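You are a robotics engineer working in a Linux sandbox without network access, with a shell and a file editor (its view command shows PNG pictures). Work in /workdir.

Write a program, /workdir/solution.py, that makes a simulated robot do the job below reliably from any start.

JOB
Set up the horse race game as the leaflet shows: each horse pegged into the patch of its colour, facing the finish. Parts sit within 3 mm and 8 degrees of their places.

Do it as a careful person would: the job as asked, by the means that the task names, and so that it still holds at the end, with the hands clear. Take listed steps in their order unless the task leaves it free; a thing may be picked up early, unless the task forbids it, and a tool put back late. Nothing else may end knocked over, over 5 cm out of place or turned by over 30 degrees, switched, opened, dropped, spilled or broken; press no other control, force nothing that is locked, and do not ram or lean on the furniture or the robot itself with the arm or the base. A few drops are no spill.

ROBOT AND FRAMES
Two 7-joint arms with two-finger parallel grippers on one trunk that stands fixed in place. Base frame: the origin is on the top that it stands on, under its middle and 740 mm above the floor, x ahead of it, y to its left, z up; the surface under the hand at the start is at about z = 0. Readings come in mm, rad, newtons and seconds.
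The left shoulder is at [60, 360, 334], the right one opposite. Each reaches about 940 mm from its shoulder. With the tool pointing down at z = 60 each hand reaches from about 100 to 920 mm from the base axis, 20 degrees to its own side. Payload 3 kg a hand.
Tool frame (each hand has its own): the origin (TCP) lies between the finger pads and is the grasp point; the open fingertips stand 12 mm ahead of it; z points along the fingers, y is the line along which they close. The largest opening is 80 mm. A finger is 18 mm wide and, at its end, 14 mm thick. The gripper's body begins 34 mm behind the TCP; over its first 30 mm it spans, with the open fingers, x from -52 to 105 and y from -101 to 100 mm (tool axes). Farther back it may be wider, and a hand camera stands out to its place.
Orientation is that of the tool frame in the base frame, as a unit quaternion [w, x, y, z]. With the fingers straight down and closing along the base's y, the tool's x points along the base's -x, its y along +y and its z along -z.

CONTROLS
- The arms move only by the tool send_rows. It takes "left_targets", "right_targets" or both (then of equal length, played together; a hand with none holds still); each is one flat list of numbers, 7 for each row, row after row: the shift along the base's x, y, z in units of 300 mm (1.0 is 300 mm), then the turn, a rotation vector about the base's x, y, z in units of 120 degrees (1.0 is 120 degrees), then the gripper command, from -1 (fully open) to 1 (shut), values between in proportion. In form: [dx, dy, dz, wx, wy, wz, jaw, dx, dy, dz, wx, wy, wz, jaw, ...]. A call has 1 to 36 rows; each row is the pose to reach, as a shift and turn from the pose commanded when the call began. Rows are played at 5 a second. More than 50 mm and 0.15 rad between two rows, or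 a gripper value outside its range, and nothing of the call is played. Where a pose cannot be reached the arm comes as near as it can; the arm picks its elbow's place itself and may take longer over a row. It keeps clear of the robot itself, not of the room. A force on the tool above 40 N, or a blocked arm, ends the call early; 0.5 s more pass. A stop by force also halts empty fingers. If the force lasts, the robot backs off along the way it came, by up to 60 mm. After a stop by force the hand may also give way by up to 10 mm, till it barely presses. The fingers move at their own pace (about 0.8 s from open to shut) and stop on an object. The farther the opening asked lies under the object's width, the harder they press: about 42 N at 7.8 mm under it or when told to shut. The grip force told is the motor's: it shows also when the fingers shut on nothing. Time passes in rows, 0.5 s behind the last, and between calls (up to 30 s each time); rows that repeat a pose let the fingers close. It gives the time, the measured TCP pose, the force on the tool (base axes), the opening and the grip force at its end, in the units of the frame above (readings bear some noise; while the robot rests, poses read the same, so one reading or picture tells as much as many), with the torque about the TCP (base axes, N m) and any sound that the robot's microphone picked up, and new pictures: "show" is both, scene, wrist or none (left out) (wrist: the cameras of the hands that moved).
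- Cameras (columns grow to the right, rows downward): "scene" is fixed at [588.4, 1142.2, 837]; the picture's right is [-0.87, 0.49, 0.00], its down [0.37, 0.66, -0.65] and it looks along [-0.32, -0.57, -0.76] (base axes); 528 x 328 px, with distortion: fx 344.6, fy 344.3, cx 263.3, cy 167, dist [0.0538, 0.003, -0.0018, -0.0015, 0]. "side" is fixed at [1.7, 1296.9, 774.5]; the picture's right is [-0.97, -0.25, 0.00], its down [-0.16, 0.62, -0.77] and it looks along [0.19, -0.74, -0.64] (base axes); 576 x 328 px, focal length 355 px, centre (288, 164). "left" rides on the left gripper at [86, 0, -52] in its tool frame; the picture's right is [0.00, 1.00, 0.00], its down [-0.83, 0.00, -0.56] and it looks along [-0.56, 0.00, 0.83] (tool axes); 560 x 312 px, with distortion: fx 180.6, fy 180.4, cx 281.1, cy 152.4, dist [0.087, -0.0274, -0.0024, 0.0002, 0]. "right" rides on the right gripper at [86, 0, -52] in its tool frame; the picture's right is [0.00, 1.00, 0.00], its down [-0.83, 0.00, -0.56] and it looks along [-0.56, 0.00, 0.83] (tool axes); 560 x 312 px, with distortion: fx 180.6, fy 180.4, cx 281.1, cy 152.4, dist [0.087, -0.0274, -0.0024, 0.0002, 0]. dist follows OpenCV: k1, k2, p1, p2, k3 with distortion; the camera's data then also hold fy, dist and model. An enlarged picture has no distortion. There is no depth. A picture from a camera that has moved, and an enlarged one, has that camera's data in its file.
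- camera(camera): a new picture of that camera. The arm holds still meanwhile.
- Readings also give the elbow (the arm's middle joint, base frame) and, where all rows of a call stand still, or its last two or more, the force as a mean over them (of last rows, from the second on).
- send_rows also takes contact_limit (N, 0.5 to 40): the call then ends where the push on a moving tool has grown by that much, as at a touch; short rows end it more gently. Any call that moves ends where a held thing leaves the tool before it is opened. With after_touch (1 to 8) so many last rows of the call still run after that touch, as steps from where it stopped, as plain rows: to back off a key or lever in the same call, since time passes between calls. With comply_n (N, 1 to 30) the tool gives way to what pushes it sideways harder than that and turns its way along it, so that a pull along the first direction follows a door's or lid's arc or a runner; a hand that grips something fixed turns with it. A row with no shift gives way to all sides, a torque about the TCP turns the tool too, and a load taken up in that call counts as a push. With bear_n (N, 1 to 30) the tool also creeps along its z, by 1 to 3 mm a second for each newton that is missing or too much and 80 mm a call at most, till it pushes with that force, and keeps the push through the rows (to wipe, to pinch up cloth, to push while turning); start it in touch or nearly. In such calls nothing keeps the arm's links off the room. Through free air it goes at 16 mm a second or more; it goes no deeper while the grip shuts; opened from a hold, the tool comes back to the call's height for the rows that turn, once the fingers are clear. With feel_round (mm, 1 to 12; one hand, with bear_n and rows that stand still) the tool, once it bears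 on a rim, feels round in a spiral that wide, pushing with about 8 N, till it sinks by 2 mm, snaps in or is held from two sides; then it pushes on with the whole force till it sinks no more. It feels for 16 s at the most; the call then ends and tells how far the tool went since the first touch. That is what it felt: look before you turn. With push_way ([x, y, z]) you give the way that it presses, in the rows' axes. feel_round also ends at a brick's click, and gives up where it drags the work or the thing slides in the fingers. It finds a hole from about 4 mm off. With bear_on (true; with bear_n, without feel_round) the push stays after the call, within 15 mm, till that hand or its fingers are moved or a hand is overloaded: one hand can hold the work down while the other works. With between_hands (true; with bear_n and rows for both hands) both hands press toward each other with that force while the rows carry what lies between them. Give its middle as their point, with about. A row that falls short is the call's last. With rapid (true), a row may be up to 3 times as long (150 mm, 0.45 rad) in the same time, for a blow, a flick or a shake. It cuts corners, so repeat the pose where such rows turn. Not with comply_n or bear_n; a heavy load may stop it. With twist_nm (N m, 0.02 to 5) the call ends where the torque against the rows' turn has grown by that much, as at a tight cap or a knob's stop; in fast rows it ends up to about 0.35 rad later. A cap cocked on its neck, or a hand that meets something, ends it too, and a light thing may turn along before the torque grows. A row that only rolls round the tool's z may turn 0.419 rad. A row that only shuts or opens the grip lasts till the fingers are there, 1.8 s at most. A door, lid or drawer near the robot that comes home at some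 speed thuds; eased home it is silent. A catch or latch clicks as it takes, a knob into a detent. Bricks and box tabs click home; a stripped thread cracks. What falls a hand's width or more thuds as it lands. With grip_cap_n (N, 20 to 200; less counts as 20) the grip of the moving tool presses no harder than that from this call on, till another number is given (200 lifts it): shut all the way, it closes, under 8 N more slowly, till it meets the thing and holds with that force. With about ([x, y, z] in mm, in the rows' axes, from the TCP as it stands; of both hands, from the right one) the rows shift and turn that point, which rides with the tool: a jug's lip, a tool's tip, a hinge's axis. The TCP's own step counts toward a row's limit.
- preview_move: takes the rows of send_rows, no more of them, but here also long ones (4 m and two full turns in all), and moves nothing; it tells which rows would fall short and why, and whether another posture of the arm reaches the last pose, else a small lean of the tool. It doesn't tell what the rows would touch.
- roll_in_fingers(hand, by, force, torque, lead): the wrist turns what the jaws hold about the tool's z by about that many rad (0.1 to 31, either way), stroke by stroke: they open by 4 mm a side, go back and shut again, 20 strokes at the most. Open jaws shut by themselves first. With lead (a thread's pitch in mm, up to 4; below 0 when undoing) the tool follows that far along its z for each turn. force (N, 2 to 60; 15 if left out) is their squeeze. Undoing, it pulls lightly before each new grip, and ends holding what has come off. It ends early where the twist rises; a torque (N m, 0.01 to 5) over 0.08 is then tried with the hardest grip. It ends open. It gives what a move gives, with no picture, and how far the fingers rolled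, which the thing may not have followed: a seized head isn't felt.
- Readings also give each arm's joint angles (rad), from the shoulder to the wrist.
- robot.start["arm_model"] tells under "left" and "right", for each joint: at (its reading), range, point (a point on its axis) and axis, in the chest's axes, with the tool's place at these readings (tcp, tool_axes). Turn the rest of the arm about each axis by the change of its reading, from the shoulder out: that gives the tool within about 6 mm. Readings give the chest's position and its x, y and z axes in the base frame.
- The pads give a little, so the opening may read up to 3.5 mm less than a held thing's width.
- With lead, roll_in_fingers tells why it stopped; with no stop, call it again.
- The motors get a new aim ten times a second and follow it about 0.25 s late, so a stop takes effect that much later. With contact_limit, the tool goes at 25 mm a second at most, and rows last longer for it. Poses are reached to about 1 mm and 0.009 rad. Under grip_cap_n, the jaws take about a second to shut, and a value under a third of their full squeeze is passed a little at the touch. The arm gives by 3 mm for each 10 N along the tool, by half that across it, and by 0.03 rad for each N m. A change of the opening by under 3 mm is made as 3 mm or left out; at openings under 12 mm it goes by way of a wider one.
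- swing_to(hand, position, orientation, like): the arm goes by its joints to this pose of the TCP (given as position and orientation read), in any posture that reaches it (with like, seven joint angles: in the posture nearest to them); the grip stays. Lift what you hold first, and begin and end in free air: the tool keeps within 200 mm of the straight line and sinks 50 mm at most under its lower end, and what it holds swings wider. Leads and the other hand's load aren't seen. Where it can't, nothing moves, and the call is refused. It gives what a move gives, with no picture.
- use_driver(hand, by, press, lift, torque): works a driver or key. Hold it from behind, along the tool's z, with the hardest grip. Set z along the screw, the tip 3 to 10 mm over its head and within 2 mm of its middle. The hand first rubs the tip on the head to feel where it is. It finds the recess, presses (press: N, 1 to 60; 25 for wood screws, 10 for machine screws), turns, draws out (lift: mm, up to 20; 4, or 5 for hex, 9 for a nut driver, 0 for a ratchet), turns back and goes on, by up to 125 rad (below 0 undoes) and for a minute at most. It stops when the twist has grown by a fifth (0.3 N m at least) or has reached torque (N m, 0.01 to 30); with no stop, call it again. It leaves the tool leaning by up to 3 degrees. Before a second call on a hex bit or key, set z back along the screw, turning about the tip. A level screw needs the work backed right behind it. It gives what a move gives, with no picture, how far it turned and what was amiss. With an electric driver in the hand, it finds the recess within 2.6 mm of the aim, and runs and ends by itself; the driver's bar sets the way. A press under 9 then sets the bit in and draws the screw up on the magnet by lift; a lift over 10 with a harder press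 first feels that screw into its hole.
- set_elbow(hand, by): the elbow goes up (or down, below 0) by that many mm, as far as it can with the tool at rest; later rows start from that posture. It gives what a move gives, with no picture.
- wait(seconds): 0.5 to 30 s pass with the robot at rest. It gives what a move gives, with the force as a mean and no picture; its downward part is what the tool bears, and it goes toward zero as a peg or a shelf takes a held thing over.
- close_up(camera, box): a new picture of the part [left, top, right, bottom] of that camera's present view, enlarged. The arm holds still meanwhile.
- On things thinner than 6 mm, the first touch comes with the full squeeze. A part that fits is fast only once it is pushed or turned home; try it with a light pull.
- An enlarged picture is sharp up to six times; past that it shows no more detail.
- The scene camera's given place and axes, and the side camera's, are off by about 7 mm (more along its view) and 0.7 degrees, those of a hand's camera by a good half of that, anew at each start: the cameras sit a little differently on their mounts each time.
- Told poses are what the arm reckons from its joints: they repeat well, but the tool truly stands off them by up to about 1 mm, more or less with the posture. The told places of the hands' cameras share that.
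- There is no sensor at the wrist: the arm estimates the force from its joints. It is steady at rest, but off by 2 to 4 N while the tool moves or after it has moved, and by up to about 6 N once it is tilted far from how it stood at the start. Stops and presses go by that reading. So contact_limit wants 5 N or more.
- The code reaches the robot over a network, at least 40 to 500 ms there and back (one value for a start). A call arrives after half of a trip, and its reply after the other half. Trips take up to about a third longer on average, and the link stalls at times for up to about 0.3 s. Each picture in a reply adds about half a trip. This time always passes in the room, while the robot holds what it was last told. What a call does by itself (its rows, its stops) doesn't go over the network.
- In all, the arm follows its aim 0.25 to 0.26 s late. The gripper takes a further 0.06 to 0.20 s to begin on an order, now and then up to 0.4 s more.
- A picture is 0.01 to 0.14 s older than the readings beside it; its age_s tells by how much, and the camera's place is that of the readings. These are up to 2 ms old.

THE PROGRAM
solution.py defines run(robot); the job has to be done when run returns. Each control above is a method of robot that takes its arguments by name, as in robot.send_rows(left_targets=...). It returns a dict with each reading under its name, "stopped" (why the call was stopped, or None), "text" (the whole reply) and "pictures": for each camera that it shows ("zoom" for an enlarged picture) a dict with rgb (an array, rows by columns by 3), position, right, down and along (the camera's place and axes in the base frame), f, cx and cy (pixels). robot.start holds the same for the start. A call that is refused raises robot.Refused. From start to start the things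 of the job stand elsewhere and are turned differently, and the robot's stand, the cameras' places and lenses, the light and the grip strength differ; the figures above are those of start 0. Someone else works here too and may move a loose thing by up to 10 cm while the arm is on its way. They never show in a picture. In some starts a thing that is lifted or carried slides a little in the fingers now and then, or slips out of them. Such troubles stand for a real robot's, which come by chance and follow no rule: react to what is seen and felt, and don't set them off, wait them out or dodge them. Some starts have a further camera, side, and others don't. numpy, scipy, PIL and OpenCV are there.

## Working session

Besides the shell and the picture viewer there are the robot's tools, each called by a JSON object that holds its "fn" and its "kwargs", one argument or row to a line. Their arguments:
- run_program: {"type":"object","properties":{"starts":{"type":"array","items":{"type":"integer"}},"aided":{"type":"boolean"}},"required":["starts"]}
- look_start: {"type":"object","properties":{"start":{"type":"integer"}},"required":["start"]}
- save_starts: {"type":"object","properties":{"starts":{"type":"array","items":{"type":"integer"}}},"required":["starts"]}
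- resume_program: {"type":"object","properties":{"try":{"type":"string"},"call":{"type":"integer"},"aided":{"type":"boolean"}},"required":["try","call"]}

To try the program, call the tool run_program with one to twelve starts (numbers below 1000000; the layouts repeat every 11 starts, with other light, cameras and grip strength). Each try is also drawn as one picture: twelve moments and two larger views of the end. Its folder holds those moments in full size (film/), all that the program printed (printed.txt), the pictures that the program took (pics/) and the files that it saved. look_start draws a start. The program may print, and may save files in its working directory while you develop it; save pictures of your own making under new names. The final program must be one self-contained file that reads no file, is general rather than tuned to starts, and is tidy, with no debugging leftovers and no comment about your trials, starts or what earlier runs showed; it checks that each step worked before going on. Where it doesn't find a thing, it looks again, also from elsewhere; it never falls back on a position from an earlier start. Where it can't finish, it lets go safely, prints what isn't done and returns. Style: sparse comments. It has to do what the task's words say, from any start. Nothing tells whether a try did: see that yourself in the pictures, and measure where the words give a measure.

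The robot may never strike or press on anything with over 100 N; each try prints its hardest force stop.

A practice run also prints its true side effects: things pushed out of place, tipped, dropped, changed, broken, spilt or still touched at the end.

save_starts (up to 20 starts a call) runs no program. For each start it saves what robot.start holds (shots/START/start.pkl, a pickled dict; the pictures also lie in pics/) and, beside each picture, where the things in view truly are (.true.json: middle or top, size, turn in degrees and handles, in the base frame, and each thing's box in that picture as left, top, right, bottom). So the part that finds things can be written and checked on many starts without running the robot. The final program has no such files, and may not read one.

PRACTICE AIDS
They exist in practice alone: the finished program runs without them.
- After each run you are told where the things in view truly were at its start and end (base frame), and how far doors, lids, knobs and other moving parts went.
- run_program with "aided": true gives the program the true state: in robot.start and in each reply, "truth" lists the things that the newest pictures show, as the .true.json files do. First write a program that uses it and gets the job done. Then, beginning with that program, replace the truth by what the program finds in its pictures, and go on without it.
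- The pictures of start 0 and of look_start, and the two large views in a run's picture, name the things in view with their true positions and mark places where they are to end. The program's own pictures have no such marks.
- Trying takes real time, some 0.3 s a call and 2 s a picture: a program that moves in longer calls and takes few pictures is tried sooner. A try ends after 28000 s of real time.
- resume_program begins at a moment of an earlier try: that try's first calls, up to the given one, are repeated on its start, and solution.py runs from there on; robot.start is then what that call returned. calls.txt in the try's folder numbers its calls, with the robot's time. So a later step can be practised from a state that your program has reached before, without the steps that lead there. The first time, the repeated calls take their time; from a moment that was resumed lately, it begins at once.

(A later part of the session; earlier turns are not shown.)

```bash
cd /workdir && cat src/e_motion.py src/f_cell.py
```

```text
# ---------------------------------------------------------------- moving an arm

JOINT_PACE = np.array([1, 1, 1, 1, .7, .7, .5])
TRANSIT_GAP = 14
CLUTTER = Box((-100, -2000, 0), (900, 2000, 40))


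class Halt(Exception):
    """A step did not work out."""


class Arm:
    def __init__(self, cell, side):
        self.cell, self.side = cell, side
        self.chain = Chain(cell.robot.start, side)
        self.lens = cell.robot.start["pictures"][side]
        self.cast, self.mount = colour_cast(self.lens["rgb"]), EYE
        self.load = self.hold = None
        self.opening, self.reluctance, self.barred = 80.0, 0, []
        self.rest = self.folded(np.radians(45) * np.sign(self.chain.shoulder[1]) * self.chain.signs[0], -.8)
        self.read(cell.robot.start)

    @property
    def other(self):
        return next(arm for arm in self.cell.arms if arm is not self)

    @property
    def is_parked(self):
        return self.travel(self.rest) < .2

    def read(self, reply):
        rotation = Rotation.from_quat(np.roll(reply[self.side + "_orientation"], -1))
        self.T = pose(rotation.as_matrix(), reply[self.side + "_position"])
        self.q = np.array(reply[self.side + "_joint angles"], float)
        self.width = reply[self.side + "_grip_width"]
        if self.load:
            self.load.T = self.T @ self.hold

    def held(self):
        return Hold(self.hold, self.width + 1, 0)

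    def body(self, q=None):
        frames = self.chain.frames(self.q if q is None else q)
        T = self.T if q is None else frames[0, 6]
        links = [Ball(centre, radius) for centre, radius in zip(self.chain.balls(frames)[0], BALLS[:, 4])]
        return links + [box.at(T) for box in PALM + fingers(self.width)]

    def outline(self):
        points = hand_points(self.width, fine=False)
        return np.vstack([points, apply(self.hold, self.load.shape.hull)]) if self.load else points

    def surroundings(self):
        return self.cell.solids(self.load) + self.other.body() + [CLUTTER]

    def room(self, q, solids, points, hand=True):
        """Least gap of each posture to the solids and to the arm itself."""
        frames = self.chain.frames(q)
        balls, X, radii = self.chain.balls(frames), apply(frames[:, 6], points), BALLS[:, 4]
        gaps = [clearance(solids if hand else [], X), clearance(solids, balls[:, UPPER_ARM:], 95) - radii[UPPER_ARM:]]
        for i in range(WRIST - 1):
            gaps.append(np.linalg.norm(X - balls[:, i, None], axis=-1) - radii[i])
            if i < ELBOW:
                gaps.append(np.linalg.norm(balls[:, WRIST:] - balls[:, i, None], axis=-1) - radii[i] - radii[WRIST:])
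        return np.hstack(gaps).min(1)

    def travel(self, q, start=None):
        return np.abs((q - (self.q if start is None else start)) * JOINT_PACE).max(-1)

    def nearest_posture(self, T, like):
        options = self.chain.postures(T[None])[0]
        distance = np.nan_to_num(np.linalg.norm(options - like, axis=1), nan=np.inf)
        return options[distance.argmin()] if distance.min() < 2 else None

    def moved(self, q, up=0, back=0):
        """The posture near q with the tool raised or drawn back, or None."""
        return self.nearest_posture(shift(z=up) @ self.chain.frames(q)[0, 6] @ shift(z=-back), q)

    def folded(self, first, last):
        return np.array([first, -.45, 0, 2.35, 0, 1.24, last])

    def detours(self, goal):
        ends = [self.q, goal, (self.q + goal) / 2]
        raised = [self.moved(q, rise) for q in ends for rise in (45, 110, 200, 320)]
        facing = [heading(self.chain.frames(q)[0, 6, :3, 3] - self.chain.shoulder) for q in ends[:2]]
        folded = [self.folded(np.radians(a) * self.chain.signs[0], q[6]) for a in facing + [0] for q in ends[:2]]
        eased = [(a + b) / 2 for a, b in zip(ends, (folded[0], folded[3]))]
        return [q for q in raised + folded + eased if q is not None]

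    def route(self, goal, barred=()):
        """Postures through which the goal is reached in free air, or None."""
        solids, points = self.surroundings(), self.outline()
        nodes = [self.q, goal] + self.detours(goal)
        tight = self.room(np.array(nodes[:2]), solids, points) - 1.5

        def passable(i, j):
            if any(self.travel(nodes[i], a) + self.travel(nodes[j], b) < .1 for a, b in barred):
                return False
            q = np.linspace(nodes[i], nodes[j], int(self.travel(nodes[j], nodes[i]) / .025) + 3)
            need = [np.full(len(q), TRANSIT_GAP)] + [tight[k] + 40 * self.travel(q, nodes[k]) for k in (0, 1)]
            return (self.room(q, solids, points) >= np.min(need, 0)).all()

        queue, reached = [(0, 0, (0,))], set()
        while queue:
            _, cost, path = heapq.heappop(queue)
            last = path[-1]
            if last in reached or (last and not passable(path[-2], last)):
                continue
            if last == 1:
                return [nodes[i] for i in path[1:]]
            reached.add(last)
            for i in set(range(len(nodes))) - reached:
                further = cost + .6 + self.travel(nodes[i], nodes[last])
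                heapq.heappush(queue, (further + self.travel(nodes[i], goal), further, path + (i,)))
        return None

    def legs(self, start, end):
        """Splits a swing so that the tool keeps near the straight line in each leg."""
        track = self.chain.frames(np.linspace(start, end, 9))[:, 6, :3, 3]
        bow = np.linalg.norm(track - np.linspace(track[0], track[-1], 9), axis=1).max()
        if bow < 130 and track[:, 2].min() > min(track[0, 2], track[-1, 2]) - 30:
            return [end]
        return self.legs(start, (start + end) / 2) + self.legs((start + end) / 2, end)

    def swing(self, q):
        """Goes to a posture by the joints, or along the same track by rows where the robot won't swing."""
        T = self.chain.frames(q)[0, 6]
        try:
            reply = self.cell.call("swing_to", hand=self.side, position=T[:3, 3].tolist(), like=q.tolist(),
                                   orientation=np.roll(Rotation.from_matrix(T[:3, :3]).as_quat(), 1).tolist())
        except self.cell.robot.Refused:
            count = int(np.abs(q - self.q).sum() / .045) + 2
            if count > 36:
                return self.travel(q) < 1.3 and self.swing((self.q + q) / 2) and self.swing(q)
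            rows = self.rows(self.chain.frames(np.linspace(self.q, q, count + 1)[1:])[:, 6])
            if not self.reaches(rows):
                return False
            reply = self.cell.call("send_rows", **rows)
        self.check(reply)
        return True

    def go(self, goal):
        """Brings the arm to a posture through free air; False if there is no way."""
        barred = []
        while self.travel(goal) > .01:
            path = self.route(goal, barred) if len(barred) < 2 else None
            if path is None:
                return False
            for q in path:
                start = self.q
                if not all(self.swing(leg) for leg in self.legs(start, q)):
                    barred.append((start, q))
                    break
            else:
                break
        return True

    def rows(self, poses):
        moves = (poses[:, :3, 3] - self.T[:3, 3]) / 300
        spins = Rotation.from_matrix(poses[:, :3, :3] @ self.T[:3, :3].T).as_rotvec() / np.radians(120)
        return {self.side + "_targets": np.c_[moves, spins, np.full(len(poses), 1 - self.opening / 40)].ravel().tolist()}

    def line(self, goals, step):
        poses = [self.T]
        for goal in goals:
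            start, change = poses[-1], untwist(inv(poses[-1]) @ goal)
            count = int(max(np.linalg.norm(change[:3]) / step, np.linalg.norm(change[3:]) / .1)) + 1
            poses += [start @ twist(change * k / count) for k in range(1, count + 1)]
        return self.rows(np.array(poses[1:37]))

    def reaches(self, rows):
        return "fall short" not in self.cell.robot.preview_move(**rows)["text"]

    def slide(self, *goals, step=25, **options):
        """Moves the tool in straight lines; True if it was stopped on the way."""
        reply = self.cell.call("send_rows", **self.line(goals, step), **options)
        self.check(reply, may_stop=True)
        return bool(reply["stopped"])

    def rise(self, height):
        self.slide(shift(z=min(height, 12)) @ self.T, shift(z=height) @ self.T)

    def grip(self, opening):
        self.opening = float(opening)
        self.cell.call("send_rows", **{self.side + "_targets": [0] * 6 + [1 - self.opening / 40]})

    def check(self, reply, may_stop=False):
        if self.load and self.width < 3:
            part, self.load = self.load, None
            part.known = False
            raise Halt(f"the {part.name} slipped out")
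        if reply["stopped"] and not may_stop:
            raise Halt(f"the {self.side} arm was stopped")

    def park(self):
        return self.is_parked or self.go(self.rest)

    def approach(self, q, up=0, back=0):
        """Goes to above or behind a posture, which is barred from then on if there is no way."""
        goal = self.moved(q, up, back)
        if goal is None or not self.go(goal):
            self.barred.append(q)
            raise Halt(f"the {self.side} arm has no way there")

    def free_postures(self, poses, solids):
        """For each tool pose the easiest posture whose links are clear, and its cost."""
        options = self.chain.postures(poses)
        strain = self.chain.strain(options)
        for barred in self.barred:
            strain[self.travel(options, barred) < .2] = np.inf
        q, cost = options[:, 0].copy(), np.full(len(poses), np.inf)
        for choice in strain.argsort(1).T[[0, 3, 7, 12]]:
            rows = np.flatnonzero(strain[np.arange(len(poses)), choice] < np.minimum(cost, 12))
            if len(rows):
                gap = self.room(options[rows, choice[rows]], solids, PALM_CORNERS[::2], hand=False)
                trial = strain[rows, choice[rows]] + crowding(gap * .4, 2)
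                better = rows[trial < cost[rows]]
                q[better], cost[better] = options[better, choice[better]], trial[trial < cost[rows]]
        return q, cost

    def best_postures(self, poses):
        """For each tool pose the easiest posture and its cost."""
        q = self.chain.postures(poses)
        cost = self.chain.strain(q) + .35 * np.nan_to_num(self.travel(q))
        return q[np.arange(len(q)), cost.argmin(1)], cost.min(1)

    def look(self, points, zoom=None):
        """A picture of the hand's camera that takes in these points."""
        d = apply(inv(self.T @ CAMERA @ self.mount), points)
        ray = d[:, :2] / np.maximum(d[:, 2:], 1)
        ray *= 1 + .06 * dot(ray, ray).clip(0, 1.5)[:, None]
        uv = ray * self.lens["f"] + [self.lens["cx"], self.lens["cy"]]
        view = View(self.cell.photograph(self.side, uv.min(0) - 4, uv.max(0) + 4, zoom), self.cast, self.mount)
        view.blockers = [box.at(view.tool) for box in PALM[:3] + fingers(self.width)] + self.body()[:WRIST] + self.other.body() + STAND
        return view


# ---------------------------------------------------------------- the table and what is on it

class Thing:
    def __init__(self, name, shape, colour):
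        self.name, self.shape, self.colour = name, shape, colour
        self.T, self.known, self.not_at = None, False, []
        self.colours = np.where(shape.colours == "own", colour, shape.colours)
        self.shades = sorted(set(self.colours) - {""})
        self.palette = np.where(self.colours == "", -1, np.searchsorted(self.shades, self.colours))

    @property
    def centre(self):
        return apply(self.T, self.shape.centre)

    def solids(self):
        return [] if self.T is None else [box.at(self.T) for box in self.shape.boxes]


class Cell:
    def __init__(self, robot):
        self.robot = robot
        self.arms = [Arm(self, side) for side in ("left", "right")]
        self.board, self.leaflet = Thing("board", BOARD, "wood"), Thing("leaflet", LEAFLET, "wood")
        self.blocks = [Thing("block", shape, "wood") for shape in BLOCKS]
        self.parts = ([Thing(f"{colour} horse", HORSE, colour) for colour in PATCHES]
                      + [Thing("fence", FENCE, "white") for _ in range(4)] + [Thing("cup", CUP, "gold")]
                      + [Thing("post", POST, "red") for _ in range(2)] + [Thing("beam", BEAM, "red")])
        self.surveyed = False

    def call(self, control, **arguments):
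        reply = getattr(self.robot, control)(**arguments)
        if "left_position" in reply:
            for arm in self.arms:
                arm.read(reply)
        return reply

    def bounds(self):
        """Room that the arms keep out of: beyond the game's place, and where nothing has been looked at yet."""
        if self.board.T is None:
            return [Box((-100, -2000, 0), (800, 2000, 280))]
        x, y = self.board.T[:2, 3]
        out = [Box((715, -2000, 0), (900, 2000, 1200)), Box((-500, y + 1020, 0), (900, 2000, 1200)),
               Box((440, -2000, 0), (900, y - 620, 285)), Box((160, -2000, 0), (900, y - 620, 130)),
               Box((160, -2000, 0), (900, y - 470, 35))]
        if self.leaflet.T is None:
            out.append(Box((x + 140, y - 300, 0), (900, y + 300, 275)))
        return out if self.surveyed else out + [Box((-100, -2000, 0), (900, 2000, 115))]

    def floors(self):
        return [solid for thing in [self.board] + self.blocks for solid in thing.solids()]

    def fixtures(self):
        return STAND + self.bounds() + self.leaflet.solids()

    def solids(self, *skip):
        return [TABLE] + self.floors() + self.fixtures() + [s for part in self.parts if part not in skip for s in part.solids()]

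    def holder(self, part):
        return next((arm for arm in self.arms if arm.load is part), None)

    def sits_in(self, part, name, slot):
        return part.name == name and part.known and not self.holder(part) and part.shape.offset(part.T, self.board.T @ slot) < 3

    def is_seated(self, part):
        return any(self.sits_in(part, *step) for step in SLOTS)

    def is_filled(self, name, slot):
        return any(self.sits_in(part, name, slot) for part in self.parts)

    def move_floor(self, floor, T):
        """Sets the pose of the board or a block, and takes along what stands on it."""
        if floor.T is not None:
            T = max(T @ floor.shape.symmetries, key=lambda option: option[:3, 0] @ floor.T[:3, 0])
            for part in self.parts:
                if part.T is not None and not self.holder(part) and floor.solids()[0].distance(part.centre * [1, 1, 0]) < 1:
                    part.T = T @ inv(floor.T) @ part.T
        floor.T, floor.known = T, True

    def photograph(self, camera, lo, hi, zoom=None):
        """The part lo to hi of a camera's view, in one enlargement or, at a given zoom, pieced together from several."""
        full = np.array(self.robot.start["pictures"][camera]["rgb"].shape[1::-1], float)
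        lo, hi = np.clip(lo, 0, full - 20), np.clip(hi, 20, full)
        size = full / max(zoom or 1, min(6, (full / (hi - lo)).min()))
        counts = np.ceil((hi - lo - size - 1) / (size - 8)).clip(0).astype(int) + 1
        starts = [np.linspace(a, b - s, n) if n > 1 else [np.clip((a + b - s) / 2, 0, f - s)]
                  for a, b, s, n, f in zip(lo, hi, size, counts, full)]
        tiles = [self.call("close_up", camera=camera, box=[*corner.tolist(), *(corner + size).tolist()])["pictures"]["zoom"]
                 for corner in lattice(*starts)]
        if len(tiles) == 1:
            return tiles[0]
        f = tiles[0]["f"]
        corners = np.array([(np.array([[0, 0], full - 1]) - [t["cx"], t["cy"]]) * f / t["f"] for t in tiles])
        grid = corners.reshape(*counts, 2, 2)
        origin = np.array([grid[0, :, 0, 0].max(), grid[:, 0, 0, 1].max()])
        extent = np.array([grid[-1, :, 1, 0].min(), grid[:, -1, 1, 1].min()]) - origin
        canvas = np.zeros((int(extent[1]), int(extent[0]), 4), np.float32)
        for tile, corner in zip(tiles, corners[:, 0] - origin):
            layer = np.dstack([tile["rgb"], np.ones(tile["rgb"].shape[:2])]).astype(np.float32)
            layer = cv2.warpAffine(layer, np.c_[np.eye(2) * f / tile["f"], corner], canvas.shape[1::-1])
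            shared, filled = (layer[..., 3] > .999) & (canvas[..., 3] > .999), layer[..., 3] > .999
            if shared.sum() > 200:
                layer[..., :3] *= np.median((canvas[shared, :3] + 1) / (layer[shared, :3] + 1), 0)
            canvas[filled] = layer[filled]
        canvas = canvas[..., :3].clip(0, 255).astype(np.uint8)
        return dict(tiles[0], rgb=canvas, cx=-origin[0], cy=-origin[1])
```

```bash
cd /workdir && cat src/h_planning.py src/i_survey.py
```

```text
# ---------------------------------------------------------------- choosing grips

# A hold is the part's pose in the tool frame; a station is where and how an arm takes or leaves the part.
Hold = namedtuple("Hold", "T width cost")
Station = namedtuple("Station", "cost arm hold T q opening")
Meeting = namedtuple("Meeting", "giver giving taker taking hold T")
RISE, BACK_OFF, HANDOVER_COST = 60, 55, 5

# Closing axis, middle of the gripped spot, width there and a cost.
GRIP_SPOTS = {
    HORSE: [(s * axis, *rest) for s in (1, -1) for axis, *rest in (
        (Y_AXIS, (0, 0, 22), 10, 0), (Y_AXIS, (-10, 0, 23), 10, .5), (Y_AXIS, (10, 0, 24), 10, .4), (Y_AXIS, (17, 0, 31), 10, 1.5),
        (X_AXIS, (0, 0, -1), 50, .5), (Z_AXIS, (-3, 0, 15), 30.5, 1.5))],
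    FENCE: [(Y_AXIS, (x, 0, z), width, cost + (z - 19) / 20) for z in (19, 25)
            for x, width, cost in ((0, 10, .1), (-24, 8, 0), (24, 8, 0), (-48, 10, 1.5), (48, 10, 1.5))]
    + [(Z_AXIS, (0, 0, 15), 30, .5), (Z_AXIS, (-27, 0, 18.5), 20, .3), (Z_AXIS, (27, 0, 18.5), 20, .3)],
    CUP: [(Y_AXIS, (0, 0, 32), 25.6, 0), (Y_AXIS, (0, 0, 2), 22, .5)],
    POST: [(Y_AXIS, (0, 0, z), 14, cost) for z, cost in ((18, .5), (32, .2), (46, 0), (57, 0), (67, .3))],
    BEAM: [(axis, (x, 0, 14), width, abs(x) / 100) for axis, width in ((Y_AXIS, 16), (Z_AXIS, 26)) for x in (-75, -55, -30, 0, 30, 55, 75)]}
# Roll and yaw by which the hand may be askew to the part, from square on to bold.
SKEWS = [[(0, 0)], list(lattice((0, -4, 4, -8, 8), (0,))), list(lattice((0, -8, 8, -16, 16), (0, -15, 15, -30, 30)))]


@functools.cache
def holds_of(shape):
    holds = []
    for axis, centre, width, cost in GRIP_SPOTS[shape]:
        tools = np.array([frame(axis, np.roll(np.abs(axis), 1), centre) @ turn("y", a) @ shift(z=-depth)
                          for a, depth in lattice(np.arange(0, 360, 15), (0, 4.5, 8.5))])
        X = apply(inv(tools), shape.skin[::3])
        free = np.minimum(clearance(PALM, X, 5) - 3.5, clearance(fingers(width + 1), X, 1)).min(1) > 0
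        holds += [Hold(inv(T), width, cost + (np.linalg.norm(T[:3, 3] - centre) / 8) ** 2) for T in tools[free]]
    return holds


def is_watchable(shape, hold):
    """Whether the hand's camera has an end of the held part in view."""
    d = apply(inv(CAMERA) @ hold, np.array([(x, 0, shape.hi[2]) for x in (shape.lo[0], shape.hi[0])]))
    return shape is not BEAM or (np.abs(d[:, 1]) < .72 * d[:, 2]).any()


def crowding(gap, least):
    return np.where(gap < least, np.inf, 2 * (1 - np.minimum(gap, 9) / 9) ** 2)


def hand_cost(cell, part, tools, opening):
    """A cost for each tool pose that grows as the hand nears anything but the part."""
    X = apply(tools, hand_points(opening))
    others = [apply(other.T, other.shape.hull) for other in cell.parts if other is not part and other.T is not None]
    others = np.vstack(others + [np.zeros((0, 3))])
    others = others[np.linalg.norm(others - tools[:, :3, 3].mean(0), axis=1) < 240]
    return (crowding(clearance([TABLE] + cell.floors(), X, 9).min(1), 1.2) / 2 + crowding(clearance(cell.fixtures(), X, 9).min(1), 1.5)
            + crowding(clearance(PALM + fingers(opening), apply(inv(tools), others), 9).min(1, initial=9), 1.5))


def askew(tools, pivots, roll, yaw):
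    turns = Rotation.from_rotvec(np.radians(yaw) * Z_AXIS) * Rotation.from_rotvec(np.radians(roll) * unit(np.cross(tools[:, :3, 1], Z_AXIS)))
    out = tools.copy()
    out[:, :3, :3], out[:, :3, 3] = turns.as_matrix() @ tools[:, :3, :3], pivots + turns.apply(tools[:, :3, 3] - pivots)
    return out


def approaches(cell, part, T, holds, skews, placing):
    """The free tool poses from above for the part at T: rows of cost, hold number, pose and opening."""
    square = T @ part.shape.symmetries[:, None] @ inv(np.array([hold.T for hold in holds]))
    turns, which = np.nonzero((square[..., 2, 2] < -.45) & (np.abs(square[..., 2, 1]) < .2))
    square, found = square[turns, which], []
    widths = np.array([hold.width for hold in holds])[which]
    for roll, yaw in skews if len(square) else ():
        tools = askew(square, (T if placing else square)[..., :3, 3], roll, yaw)
        cost = abs(roll) / (3 if placing else 5) + abs(yaw) / 8 + 3 * (1 + tools[:, 2, 2]) + placing * 10 * (tools[:, 2, 2] + .68).clip(0)
        wanted = apply(tools, hand_points(10, fine=False))[..., 2].min(1) > 1
        for width, (spare, price) in itertools.product(set(widths), ((7, 0),) if placing else ((14, 0), (7, .8))):
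            rows, opening = np.flatnonzero(wanted & (widths == width)), min(80, width + spare + .6 * abs(yaw) + .3 * abs(roll) * (not placing))
            if len(rows) and (roll or yaw) and not placing:
                rows = rows[clearance(PALM + fingers(opening), apply(inv(tools[rows]) @ T, part.shape.skin[::5]), 3).min(1) > 2]
            for i, near in zip(rows, hand_cost(cell, part, tools[rows], opening)) if len(rows) else ():
                wanted[i] = near > .8
                if near < np.inf:
                    found.append((cost[i] + near + price, which[i], tools[i], opening))
    return found


def stations(cell, part, T, holds, arms, boldness, placing):
    """For each arm and hold the best way to take or leave the part at T, the cheapest first."""
    pegged = placing or clearance(cell.floors(), apply(T, part.shape.hull)).min() < -5
    found, best = approaches(cell, part, T, holds, SKEWS[min(boldness, 2 - pegged) * (not part.shape.is_round)], placing), {}
    for arm in arms if found else ():
        q, strain = arm.free_postures(np.array([row[2] for row in found]), cell.solids(part) + arm.other.body(arm.other.rest))
        totals = strain + arm.reluctance + [row[0] for row in found]
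        for i in np.argsort(totals)[:np.isfinite(totals).sum()]:
            _, number, tool, opening = found[i]
            best.setdefault((arm, number), Station(totals[i], arm, holds[number], tool, q[i], opening))
    return sorted(best.values(), key=lambda station: station.cost + station.hold.cost)


def sharing_costs(shape, first, seconds):
    """How well each second hold goes with the first: costs, and the second's tool pose in the first's frame."""
    tools = first.T @ shape.symmetries[::1 + shape.is_round, None] @ inv(np.array([hold.T for hold in seconds]))
    mine, gap = PALM + fingers(first.width + 10), np.zeros(tools.shape[:2])
    apart = np.linalg.norm(tools[..., :3, 3] - 150 * tools[..., :3, 2] + 150 * Z_AXIS, axis=-1) > 150
    for width in {hold.width for hold in seconds}:
        rows = np.array([hold.width == width for hold in seconds]) & apart
        gap[rows] = clearance(mine, apply(tools[rows], hand_points(width + 14, fine=False)), 15).min(1, initial=15)
    cost = 1.5 * crowding(gap * .6, 2.5) + .6 * np.abs(tools[..., 2, 2] + .2)
    return cost.min(0), tools[cost.argmin(0), np.arange(len(seconds))]


def meeting(cell, part, giver, first, second, relative):
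    """Postures in which the giver, with the first hold, can pass the part on, or None."""
    taker = giver.other
    sweeps = [relative @ shift(z=-back) for back in (0, 15, 35)] + [shift(z=back) @ relative for back in (15, 35)]
    if clearance(PALM + fingers(first.width + 10), apply(np.array(sweeps), hand_points(second.width + 14))).min() < 3.5:
        return None
    wrists = np.array([-200 * Z_AXIS, apply(relative, -200 * Z_AXIS)])
    across = unit(wrists[1] - wrists[0]) * np.sign(taker.chain.shoulder[1])
    middle = relative[:3, 3] / 2
    up = wrists.mean(0) - middle + [1, .1, 0]
    local = inv(frame(across, unit(up - (up @ across) * across), middle))
    board = cell.board.T[1, 3]
    places = lattice((300, 390, 480), np.linspace(0, .8 * board, 2 + int(abs(board) / 150)), (190, 260, 340), (-35, 0, 35), (0, 35, 70))
    tools = np.array([shift(x, y, z) @ turn("z", yaw) @ turn("y", -pitch) @ local for x, y, z, yaw, pitch in places])
    solids = cell.solids(part)
    giving, cost = giver.free_postures(tools, solids)
    taking, strain = taker.free_postures(tools @ relative, solids)
    cost = .5 * (cost + strain) + (places[:, 2] - 190) / 200 + np.abs(places[:, 1] - board) / 500
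    laden = np.vstack([hand_points(first.width + 10, fine=False), apply(first.T, part.shape.hull)])
    for i in np.argsort(cost)[:min(40, np.isfinite(cost).sum())]:
        sides = (giver, giving[i], laden, taking[i]), (taker, taking[i], hand_points(second.width + 14, fine=False), giving[i])
        if all(arm.room(q, solids + arm.other.body(opposite)[:WRIST + 2], points)[0] > 16 and arm.moved(q, back=BACK_OFF) is not None
               for arm, q, points, opposite in sides):
            return Meeting(giver, giving[i], taker, taking[i], second, relative)
    return None


def relays(cell, part, starts, ends):
    """Ways from a start to an end by one or two hand-overs: their costs, ends and hand-overs, the cheapest first."""
    shape, holds, ways = part.shape, holds_of(part.shape), []
    for start in starts[:30]:
        others = [end for end in ends if end.arm is not start.arm][:60]
        for end, cost, relative in zip(others, *sharing_costs(shape, start.hold, [end.hold for end in others])) if others else ():
            ways.append((HANDOVER_COST + cost + end.hold.cost, start, end, [(start.arm, start.hold, end.hold, relative)]))
    if min((way[0] + way[1].cost + way[2].cost for way in ways), default=np.inf) > 3.2 * HANDOVER_COST:
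        prices = np.array([hold.cost for hold in holds])
        for arm in cell.arms:
            firsts, lasts = ([(s, *sharing_costs(shape, s.hold, holds)) for s in [s for s in side if s.arm is arm][:10]] for side in (starts, ends))
            for (start, there, outward), (end, back, inward) in itertools.product(firsts, lasts):
                i = np.argmin(there + back + prices)
                steps = [(arm, start.hold, holds[i], outward[i]), (arm.other, holds[i], end.hold, inv(inward[i]))]
                ways.append((2 * HANDOVER_COST + there[i] + back[i] + prices[i] + end.hold.cost, start, end, steps))
    ways = [(cost + start.cost + start.hold.cost + end.cost, start, end, steps) for cost, start, end, steps in ways]
    return sorted((way for way in ways if way[0] < np.inf), key=lambda way: way[0])


def plan(cell, part, goal):
    """The cheapest way to bring the part to its goal: its cost and the stations and meetings on it, none if there is no way."""
    holds, holder, best = holds_of(part.shape), cell.holder(part), (np.inf, [])
    for boldness, enough in enumerate((7, 30, 0)):
        if holder:
            starts = [Station(0, holder, holder.held(), None, None, None)]
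            ends = stations(cell, part, goal, [starts[0].hold], [holder], boldness, True)
        else:
            starts, ends = stations(cell, part, part.T, holds, cell.arms, boldness, False), []
        if not ends or ends[0].cost > 2 * HANDOVER_COST:
            ends += stations(cell, part, goal, [hold for hold in holds if is_watchable(part.shape, hold.T)], cell.arms, boldness, True)
        direct = [(start.cost + start.hold.cost + end.cost, [start, end]) for start in starts for end in ends
                  if start.arm is end.arm and start.hold is end.hold]
        best = min(direct + [best], key=lambda way: way[0])
        for cost, start, end, steps in relays(cell, part, starts, ends)[:12] if boldness and best[0] > 2 * HANDOVER_COST else ():
            meetings = [meeting(cell, part, *step) for step in steps] if cost < best[0] else [None]
            if all(meetings):
                best = cost, [start, *meetings, end]
        if best[0] < enough:
            break
    return best


# ---------------------------------------------------------------- looking round

Outlook = namedtuple("Outlook", "arm q cost shown")
SURE, OUTLOOK_HEIGHT = .6, 325


def outlooks(cell, spots, earlier):
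    """Postures high over the table, each with the spots that it shows well and from a side not yet taken."""
    lo, hi = spots.min(0), spots.max(0)
    more = max(0, 200 - (hi[1] - lo[1]) / 2)
    poses = np.array([shift(x, y, OUTLOOK_HEIGHT) @ turn("z", bearing) @ DOWNWARD @ turn("y", tilt) for x, y, bearing, tilt in
                      lattice((200, 330, 460), span(lo[1] - more, hi[1] + more, 130), np.arange(0, 360, 45), (0, -14))])
    taken, found = [unit(view.eye - spots) * view.shows(spots)[:, None] for view in earlier], []
    for arm in cell.arms:
        q, cost = arm.best_postures(poses)
        easy = np.flatnonzero(cost < 4)
        for i in easy[arm.room(q[easy], cell.solids(arm.load), arm.outline()) > 20] if len(easy) else ():
            camera = poses[i] @ CAMERA
            d, ray = apply(inv(camera), spots), camera[:3, 3] - spots
            shown = (np.abs(d[:, 0]) < .98 * d[:, 2]) & (d[:, 1] > -.66 * d[:, 2]) & (d[:, 1] < .12 * d[:, 2]) & (dot(ray, ray) < 580 ** 2)
            for side in taken:
                shown &= dot(side, unit(ray)) < .9
            shown[shown] = ~hidden(STAND + cell.leaflet.solids()[:1], spots[shown], camera[:3, 3])
            found.append(Outlook(arm, q[i], cost[i] + arm.reluctance, shown))
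    return found


def tour(cell, spots, earlier=(), most=7):
    """Pictures from above that together show the spots."""
    options, wanted, views = outlooks(cell, spots, earlier), np.ones(len(spots), bool), []
    while options and len(views) < most:
        options.sort(key=lambda option: (option.shown & wanted).sum() / (8 + option.cost - option.arm.other.is_parked))
        arm, q, _, shown = options.pop()
        new = spots[shown & wanted]
        if len(new) <= len(spots) / 150:
            break
        if arm.other.park() and arm.go(q):
            views.append(arm.look(np.vstack(new[:, None] + lattice((-45, 45), (-45, 45), (-15, 40))), 3))
            wanted &= ~(shown & views[-1].shows(spots))
    return views


def spots_round(cell, centre, reach):
    """Places on the table, within reach of a centre along x and y, where a part may be."""
    lo, hi = np.maximum(centre[:2] - reach, [20, -2000]), np.minimum(centre[:2] + reach, [630, 2000])
    spots = lattice(span(lo[0], hi[0], 25), span(lo[1], hi[1], 25), (15,))
    return spots[(clearance(STAND, spots) > 20) & (clearance(cell.leaflet.solids(), spots) > 13)]


def table_spots(cell):
    return spots_round(cell, cell.board.centre + [0, 20, 0], np.array([400, 490]))


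def glimpse_board(cell):
    """The likeliest pose of the board by the fixed cameras."""
    best = Find(0, None)
    for camera in sorted({"scene", "side"} & set(cell.robot.start["pictures"])):
        if best.score < SURE + .15:
            picture = cell.photograph(camera, np.zeros(2), np.full(2, 1000.))
            view = View(picture, colour_cast(picture["rgb"]), blockers=STAND + [solid for arm in cell.arms for solid in arm.body()])
            best = max([best] + search(cell.board, [Plan(view, (0, -900), (750, 900), 4)], spots=4), key=lambda find: find.score)
    return best


def find_board(cell):
    """Finds the board with a hand's camera, first near where it is thought to be."""
    views = []
    for reach, most in ((170, 1), (260, 3), (600, 5)):
        centre = cell.board.centre
        views += tour(cell, spots_round(cell, centre, reach), views, most)
        plans = [Plan(view, (0, centre[1] - reach - 200), (750, centre[1] + reach + 200), 4) for view in views]
        finds = search(cell.board, plans, blockers=[solid for part in cell.parts for solid in part.solids()], spots=4)
        if finds and finds[0].score > SURE:
            cell.move_floor(cell.board, finds[0].T)
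            return views
    raise Halt("the board was not found")


def tool_pose_to_see(target, distance, elevation, bearing):
    """The tool pose that has the target a little above the middle of the picture."""
    return (shift(*target) @ turn("z", bearing) @ turn("y", elevation) @ shift(-distance)
            @ turn("y", -52) @ DOWNWARD @ shift(*-CAMERA[:3, 3]))


def align_camera(arm, count, give):
    """Learns how the hand's camera sits from pictures of the board, taken from several sides."""
    cell, views, taken = arm.cell, [], []
    near = np.clip(apply(inv(cell.board.T), arm.chain.shoulder)[0], -70, 70)
    distances, elevations, bearings = lattice((230, 290, 380), (38, 50, 65, 80), np.arange(0, 360, 20)).T
    arm.other.park()
    for along, across in ((1, 0), (.2, 0), (1, 30), (.6, -30))[:count]:
        target = apply(cell.board.T, np.array([near * along, across, 0]))
        q, cost = arm.best_postures(np.array([tool_pose_to_see(target, *way) for way in zip(distances, elevations, bearings)]))
        cost += 2 * (distances > 300) + 1.5 * (elevations < 45) + sum(3 * np.cos(np.radians(bearings - old)).clip(0) ** 2 for old in taken)
        for i in np.argsort(cost)[:25]:
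            if cost[i] < 10 and arm.room(q[i], arm.surroundings(), arm.outline())[0] > 20 and arm.go(q[i]):
                taken.append(bearings[i])
                views.append(arm.look(target + lattice((-1, 1), (-1, 1), (0,)) * distances[i] / 4))
                break
    result = calibrate(views, cell.board.T, give)
    if result:
        arm.mount, cell.board.T = result
    return bool(result)


def is_doubtful(thing, plans, blockers):
    """Whether the pictures show the place of a thing well, but not the thing."""
    if max(plan.worth(thing.centre, thing.shape.size / 3) for plan in plans) < .6:
        return False
    find = judge(thing, thing.T, plans, blockers)
    return find.score < SURE - .1 or thing.shape.offset(find.T, thing.T) > 6


def find_fixtures(cell, views):
    x, y = cell.board.centre[:2]
    if cell.leaflet.T is None:
        finds = search(cell.leaflet, [Plan(view, (x + 140, y - 400), (720, y + 400), 4) for view in views], spots=3)
        cell.leaflet.T = finds[0].T if finds and finds[0].score > .45 else None
    sheet = cell.leaflet.solids()[:1]
    blockers = sheet + [solid for part in cell.parts for solid in part.solids()]
    plans = [Plan(view, (-60, y - 520), (720, y + 600), 4, sheet, [cell.board]) for view in views]
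    for block in cell.blocks:
        if not block.known or is_doubtful(block, plans, blockers):
            finds = search(block, plans, blockers=blockers, spots=3)
            if finds and finds[0].score > .45:
                cell.move_floor(block, finds[0].T)


def take_stock(cell, views):
    """Checks what is known against the pictures, and searches them for whatever is missing."""
    find_fixtures(cell, views)
    y, floors, sheet = cell.board.centre[1], cell.floors(), cell.leaflet.solids()[:1]
    known, finds = [cell.board], {}
    plans = [Plan(view, (-60, y - 560), (720, y + 620), 2, sheet, known) for view in views]
    for part in cell.parts:
        if part.known and not cell.holder(part) and not cell.is_seated(part):
            part.known = not is_doubtful(part, plans, floors + sheet)
    known += [part for part in cell.parts if part.known]
    for part in [part for part in cell.parts[::-1] if not part.known]:
        if part.name not in finds:
            spots = {FENCE: 20, POST: 8}.get(part.shape, 10 if part.colour == "black" else 4)
            finds[part.name] = search(part, plans, floors, floors + sheet, spots)
        taken = [solid for other in known[1:] for solid in other.solids()]
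        for score, T in finds[part.name]:
            refuted = any(np.linalg.norm(apply(T, part.shape.centre) - spot) < 15 for spot in part.not_at)
            if score > SURE + .2 * refuted and (clearance(taken, apply(T, part.shape.hull)) < 0).mean() < .1:
                part.T, part.known = T, True
                known.append(part)
                break


def hunt(cell, part, views=()):
    """Looks for a part, first round its last place, then all over the table and from other sides."""
    regions = [] if part.T is None else [spots_round(cell, part.centre, 125)]
    last, part.T, part.known = part.T, None, False
    for spots in regions + [table_spots(cell)] * 2:
        views = [*tour(cell, spots, views), *views]
        take_stock(cell, views)
        if part.known:
            return
        if last is not None:
            part.not_at.append(apply(last, part.shape.centre))
    raise Halt(f"the {part.name} was not found")


def get_ready(cell):
    """Finds the board, learns the hands' cameras and surveys the table."""
    glimpse = glimpse_board(cell)
    for arm in cell.arms:
        if arm.T[2, 3] < OUTLOOK_HEIGHT:
            arm.rise(OUTLOOK_HEIGHT + 10 - arm.T[2, 3])
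    for arm in cell.arms:
        arm.park()
    if glimpse.score < SURE:
        glimpse = max(glimpse, glimpse_board(cell), key=lambda find: find.score)
    if glimpse.T is None:
        raise Halt("the board was not found")
    cell.board.T = glimpse.T
    for _ in range(3):
        find_board(cell)
        near, far = sorted(cell.arms, key=lambda arm: abs(arm.chain.shoulder[1] - cell.board.centre[1]))
        if align_camera(near, 4, 30):
            break
    else:
        raise Halt("the board could not be measured")
    far.reluctance = 0 if align_camera(far, 3, .5) else 4
    views = []
    for _ in range(2):
        if cell.leaflet.T is None or not all(thing.known for thing in cell.blocks + cell.parts):
            views += tour(cell, table_spots(cell), views)
            take_stock(cell, views)
    cell.surveyed = True
```

```bash
cd /workdir && cat src/j_job.py dev/wrap.py
```

```text
# ---------------------------------------------------------------- handling the parts

BORNE_OUT, TOUCH = .42, 8
IN_HAND = (5, .6, 5, .8, 8, .8)
NUDGES = [(0, 0), (0, 0), (2, 0), (-2, 0), (0, 2), (0, -2)]


def obstructions(cell, part):
    return cell.floors() + cell.leaflet.solids()[:1] + [solid for other in cell.parts if other is not part for solid in other.solids()]


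def inspect(arm, part):
    """Fits a resting part to a new picture: the picture, and its pose there or None."""
    view = arm.look(part.shape.corners(part.T, 18))
    T, support = refine(part.shape, part.T, [view], on_level(part.shape, part.T, .6), blockers=obstructions(arm.cell, part))
    return view, T if support > BORNE_OUT and part.shape.offset(T, part.T) < 8 else None


def gauge(arm, view):
    """Measures how the held part lies between the fingers."""
    part, blockers = arm.load, obstructions(arm.cell, arm.load)

    def fit(x, z, pitch):
        start = view.tool @ shift(x, 0, z) @ turn("y", pitch) @ arm.hold
        return refine(part.shape, start, [view], IN_HAND, view.tool, blockers=blockers)

    T, support = fit(0, 0, 0)
    if support < BORNE_OUT:
        T, support = max((fit(*slip) for slip in lattice((0, -8, 8), (0, -8, 8), (0, -12, 12, -25, 25))), key=lambda pair: pair[1])
    if support > .8 * BORNE_OUT:
        arm.hold = inv(view.tool) @ T
        part.T = arm.T @ arm.hold


def close_on(arm, part, hold):
    """Shuts the fingers; True if they have the part where it is as wide as meant."""
    opening = arm.opening
    arm.grip(0)
    if -4.5 < arm.width - hold.width < 3:
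        return True
    arm.grip(opening)
    return False


def pick(cell, part, station):
    arm = station.arm
    arm.other.park()
    arm.grip(station.opening)
    arm.approach(station.q, up=RISE)
    view, seen = inspect(arm, part)
    if seen is None:
        return hunt(cell, part, [view])
    target = seen @ inv(part.T) @ station.T @ inv(view.tool) @ arm.T
    arm.slide(shift(z=RISE - 8) @ target, target, contact_limit=TOUCH)
    if arm.T[2, 3] - target[2, 3] > 3.5 or not close_on(arm, part, station.hold):
        arm.rise(RISE)
        arm.barred.append(station.q)
        part.known = False
        raise Halt(f"the {part.name} was missed")
    arm.load, arm.hold = part, station.hold.T
    arm.rise(RISE)
    gauge(arm, arm.look(part.shape.corners(part.T, 12)))


def hand_over(cell, part, meeting):
    giver, taker = meeting.giver, meeting.taker
    taker.park()
    taker.grip(meeting.hold.width + 14)
    giver.approach(meeting.giving)
    taker.approach(meeting.taking, back=BACK_OFF)
    planned = giver.hold
    gauge(giver, giver.look(part.shape.corners(part.T, 12)))
    if part.shape.offset(planned, giver.hold) > 5:
        return
    view = taker.look(part.shape.corners(part.T, 15))
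    seen, support = refine(part.shape, part.T, [view], (2, 2, 2, 1, 2, 1), giver.T)
    target = (seen if support > BORNE_OUT else part.T) @ inv(planned) @ meeting.T @ inv(view.tool) @ taker.T
    taker.slide(target @ shift(z=8 - BACK_OFF), target, contact_limit=TOUCH)
    if np.linalg.norm((taker.T - target)[:3, 3]) > 3.5 or not close_on(taker, part, meeting.hold):
        taker.slide(taker.T @ shift(z=-BACK_OFF), contact_limit=2 * TOUCH)
        taker.barred.append(meeting.taking)
        raise Halt(f"the {part.name} was not handed over")
    giver.load, taker.load, taker.hold = None, part, inv(meeting.T) @ planned
    giver.grip(giver.width + 11)
    giver.slide(giver.T @ shift(z=-BACK_OFF), contact_limit=2 * TOUCH)
    giver.park()
    gauge(taker, taker.look(part.shape.corners(part.T, 12)))


def aim(arm, seat):
    """The tool pose that brings the held part to a pose on the board, by one picture of both."""
    cell, part = arm.cell, arm.load
    view = arm.look(np.vstack([part.shape.corners(part.T, 6), part.shape.corners(cell.board.T @ seat, 30)]))
    gauge(arm, view)
    blockers = [solid for other in cell.parts for solid in other.solids()]
    board, support = refine(BOARD, cell.board.T, [view], (5, 5, 1.5, .3, .3, 2), blockers=blockers, most=900)
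    if support < BORNE_OUT or np.linalg.norm(((board - cell.board.T) @ seat)[:3, 3]) > 6:
        arm.rise(RISE)
        find_board(cell)
        raise Halt("the board was not where it had been")
    return board @ seat @ inv(arm.hold) @ inv(view.tool) @ arm.T


def height_over(arm, target):
    """How far the higher end of the held part is from being down."""
    ends = apply(arm.hold, arm.load.shape.corners())
    return (apply(arm.T, ends) - apply(target, ends))[:, 2].max()


def release(arm, opening):
    arm.load = None
    arm.grip(opening)
    arm.rise(RISE)


def place(cell, part, slot, station):
    arm = station.arm
    seat = inv(cell.board.T) @ station.T @ station.hold.T
    arm.other.park()
    arm.approach(station.q, up=RISE)
    target = aim(arm, seat)
    if part.shape.offset(station.hold.T, arm.hold) > 5:
        return
    for nudge in NUDGES:
        arm.slide(shift(z=PEG + 9) @ target, contact_limit=2 * TOUCH)
        target = shift(*nudge) @ aim(arm, seat)
        arm.slide(shift(z=PEG + 3) @ target, shift(z=-4) @ target, step=4, contact_limit=TOUCH)
        if 2 < height_over(arm, target) < PEG - 2.5:
            arm.slide(shift(z=-6) @ target, step=3, contact_limit=18)
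        if height_over(arm, target) < 2.5:
            break
    else:
        arm.rise(RISE)
        arm.barred.append(station.q)
        raise Halt(f"the {part.name} did not go in")
    release(arm, station.opening)
    part.T = cell.board.T @ slot
    view, seen = inspect(arm, part)
    if seen is None or part.shape.offset(seen, part.T) > 4:
        hunt(cell, part, [view])


# ---------------------------------------------------------------- the job

def choose(cell, name, goal):
    """The part of this name that is easiest to bring to the goal, and the way."""
    parts = [part for part in cell.parts if part.name == name and not cell.is_seated(part)]
    parts = [part for part in parts if cell.holder(part)] or parts
    if not any(part.known for part in parts):
        hunt(cell, parts[0])
    best = np.inf, [], None
    for part in sorted((part for part in parts if part.known), key=lambda part: np.linalg.norm(part.centre - goal[:3, 3])):
        if best[0] > HANDOVER_COST + 2:
            best = min(best, (*plan(cell, part, goal), part), key=lambda way: way[0])
    if not best[1]:
        raise Halt(f"there is no way to bring the {name} to its place")
    return best[2], best[1]


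def fill(cell, name, slot):
    for arm in cell.arms:
        arm.barred.clear()
    mishaps = 0
    for _ in range(16):
        if cell.is_filled(name, slot) or mishaps > 5:
            break
        try:
            part, steps = choose(cell, name, cell.board.T @ slot)
            if not cell.holder(part):
                pick(cell, part, steps[0])
            elif len(steps) > 2:
                hand_over(cell, part, steps[1])
            else:
                place(cell, part, slot, steps[1])
        except Halt as trouble:
            mishaps += 1
            print("Trying again:", trouble)


def run(robot):
    cell = Cell(robot)
    try:
        get_ready(cell)
        for name, slot in SLOTS:
            fill(cell, name, slot)
    except (Halt, robot.Refused) as trouble:
        print("Stopped:", trouble)
    for arm in cell.arms:
        arm.park()
    undone = [name for name, slot in SLOTS if not cell.is_filled(name, slot)]
    print("Not set up: " + ", ".join(undone) if undone else "The game is set up.")


# DEV
import pickle,time,sys,io,traceback
np.set_printoptions(precision=1,suppress=True,linewidth=220)
def _show(way):
    if not way[1]: return 'NO WAY'
    o=f'{way[0]:.1f}'
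    for st in way[1]:
        if isinstance(st,Station):
            if st.T is None: continue
            o+=f' [{st.arm.side[0]} c{st.cost:.1f} tilt{angle(st.T[:3,2],-Z_AXIS):.0f} roll{np.degrees(np.arcsin(st.T[2,1])):.0f} at{inv(st.hold.T)[:3,3].round()} w{st.hold.width:.0f}+{st.opening-st.hold.width:.0f}]'
        else: o+=f' <meet {st.giver.chain.frames(st.giving)[0,6,:3,3].round()} w{st.hold.width:.0f}>'
    return o
_K=np.array([1,1,1,57.3,57.3,57.3])
class _Rec:
    def __init__(s,robot,log):
        s.robot,s.start,s.Refused,s.log,s.n,s.t=robot,robot.start,robot.Refused,log,0,0
        s.out=open('rec.pkl','wb'); pickle.dump(robot.start,s.out); s.truth=[]
    def __getattr__(s,name):
        def f(**k):
            s.n+=1
            try: r=getattr(s.robot,name)(**k)
            except s.Refused as e:
                pickle.dump((name,k,str(e)),s.out); s.log('  REFUSED',name,k.get('hand'),np.array(k.get('position',0)),str(e)[:160]); raise
            q=dict(r); q['pictures']={c:dict(p,rgb=cv2.imencode('.png',p['rgb'])[1].tobytes()) for c,p in r.get('pictures',{}).items()}
            pickle.dump((name,k,q),s.out); s.out.flush(); s.t=r.get('t',s.t); s.truth=r.get('truth') or s.truth
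            if name=='send_rows' and (r['stopped'] or 'contact_limit' in k):
                sd='left' if 'left_targets' in k else 'right'
                s.log('   rows',sd[0],len(k[sd+'_targets'])//7,np.array(r[sd+'_position']),'F',np.array(r[sd+'_force']),'w',r[sd+'_grip_width'],str(r['stopped'])[:60])
            if name=='swing_to' and r['stopped']: s.log('   SWING STOPPED',r['text'][:300])
            for line in r.get('text','').split('\n'):
                if 'sound' in line.lower() or 'heard' in line.lower(): s.log('   SOUND',line[:200])
            return r
        return f
_run=run
def run(robot):
    G=globals(); file=open('log.txt','w'); t0=time.process_time()
    def log(*a): print(f'{R.n:4d} {R.t:6.1f} {time.process_time()-t0:4.0f}',*a,file=file,flush=True)
    R=_Rec(robot,log); depth=[]
    def tr(name,centre):
        ts=[t for t in R.truth if name in t['name']]
        if not ts: return ''
        t=min(ts,key=lambda t:np.linalg.norm(centre-t['centre'])); return f"| true {np.array(t['centre'])-centre} yaw {t['yaw']} tilt {t.get('tilt')}"
    def hook(name,before=None,after=None):
        f=G[name]
        def g(*a,**k):
            if before: before(*a,**k)
            depth.append(name)
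            try: r=f(*a,**k)
            except Halt as e:
                if len(depth)<3: log('HALT in',name,e)
                raise
            finally: depth.pop()
            if after: after(r,*a,**k)
            return r
        G[name]=g
    names={HORSE:'horse',FENCE:'fence',CUP:'cup',POST:'post',BEAM:'beam',BOARD:'board'}
    def refined(r,shape,T,views,*a,**k):
        if depth and depth[-1] in('inspect','gauge','aim','hand_over'):
            v=views[0]; ax=v.tool if depth[-1]=='gauge' else EYE; C=apply(r[0],shape.centre)
            d=np.r_[(C-apply(T,shape.centre))@ax[:3,:3],untwist(r[0]@inv(T))[3:]@ax[:3,:3]*57.3]
            log('    fit',depth[-1],names[shape],f'{r[1]:.2f}',d,f'yaw {heading(r[0][:3,0]):.1f} tilt {angle(r[0][:3,2],Z_AXIS):.1f}',tr(names[shape],C))
    hook('refine',None,refined)
    hook('glimpse_board',None,lambda r,c:log('glimpse',round(r.score,2),r.T is not None and (r.T[:2,3],round(heading(r.T[:3,0])))))
    hook('find_board',None,lambda r,c:log('board',len(r),c.board.T[:3,3],round(heading(c.board.T[:3,0]),1)))
    hook('align_camera',None,lambda r,a,*_:log('align',a.side,r,untwist(a.mount)*_K,a.cell.board.T[:3,3],round(heading(a.cell.board.T[:3,0]),1)))
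    hook('tour',None,lambda r,*a,**k:log('tour',[v.eye for v in r]))
    hook('search',None,lambda r,th,*a,**k:log('   search',th.name,[(round(float(f.score),2),*apply(f.T,th.shape.centre).round().astype(int).tolist()) for f in r[:5]]))
    hook('is_doubtful',None,lambda r,th,*a:r and log('   doubtful',th.name))
    hook('take_stock',None,lambda r,c,v:log('stock; missing',[p.name for p in c.parts+c.blocks if not p.known],c.leaflet.T is not None))
    hook('hunt',lambda c,p,*a:log('HUNT',p.name))
    hook('plan',None,lambda r,c,p,g:log(' plan',p.name,p.centre,_show(r)))
    hook('fill',lambda c,n,s:log('=== ',n,s[:3,3]))
    for n in('pick','hand_over','place'): hook(n,(lambda n:lambda *a:log(' ',n))(n))
    for n in('inspect','gauge','aim'): hook(n)
    hook('close_on',None,lambda r,a,p,h:log('   closed',r,a.width,h.width))
    hook('height_over',None,lambda r,a,t:log('   height',round(r,1),(a.T-t)[:3,3]))
    _run(R); log('end')
```

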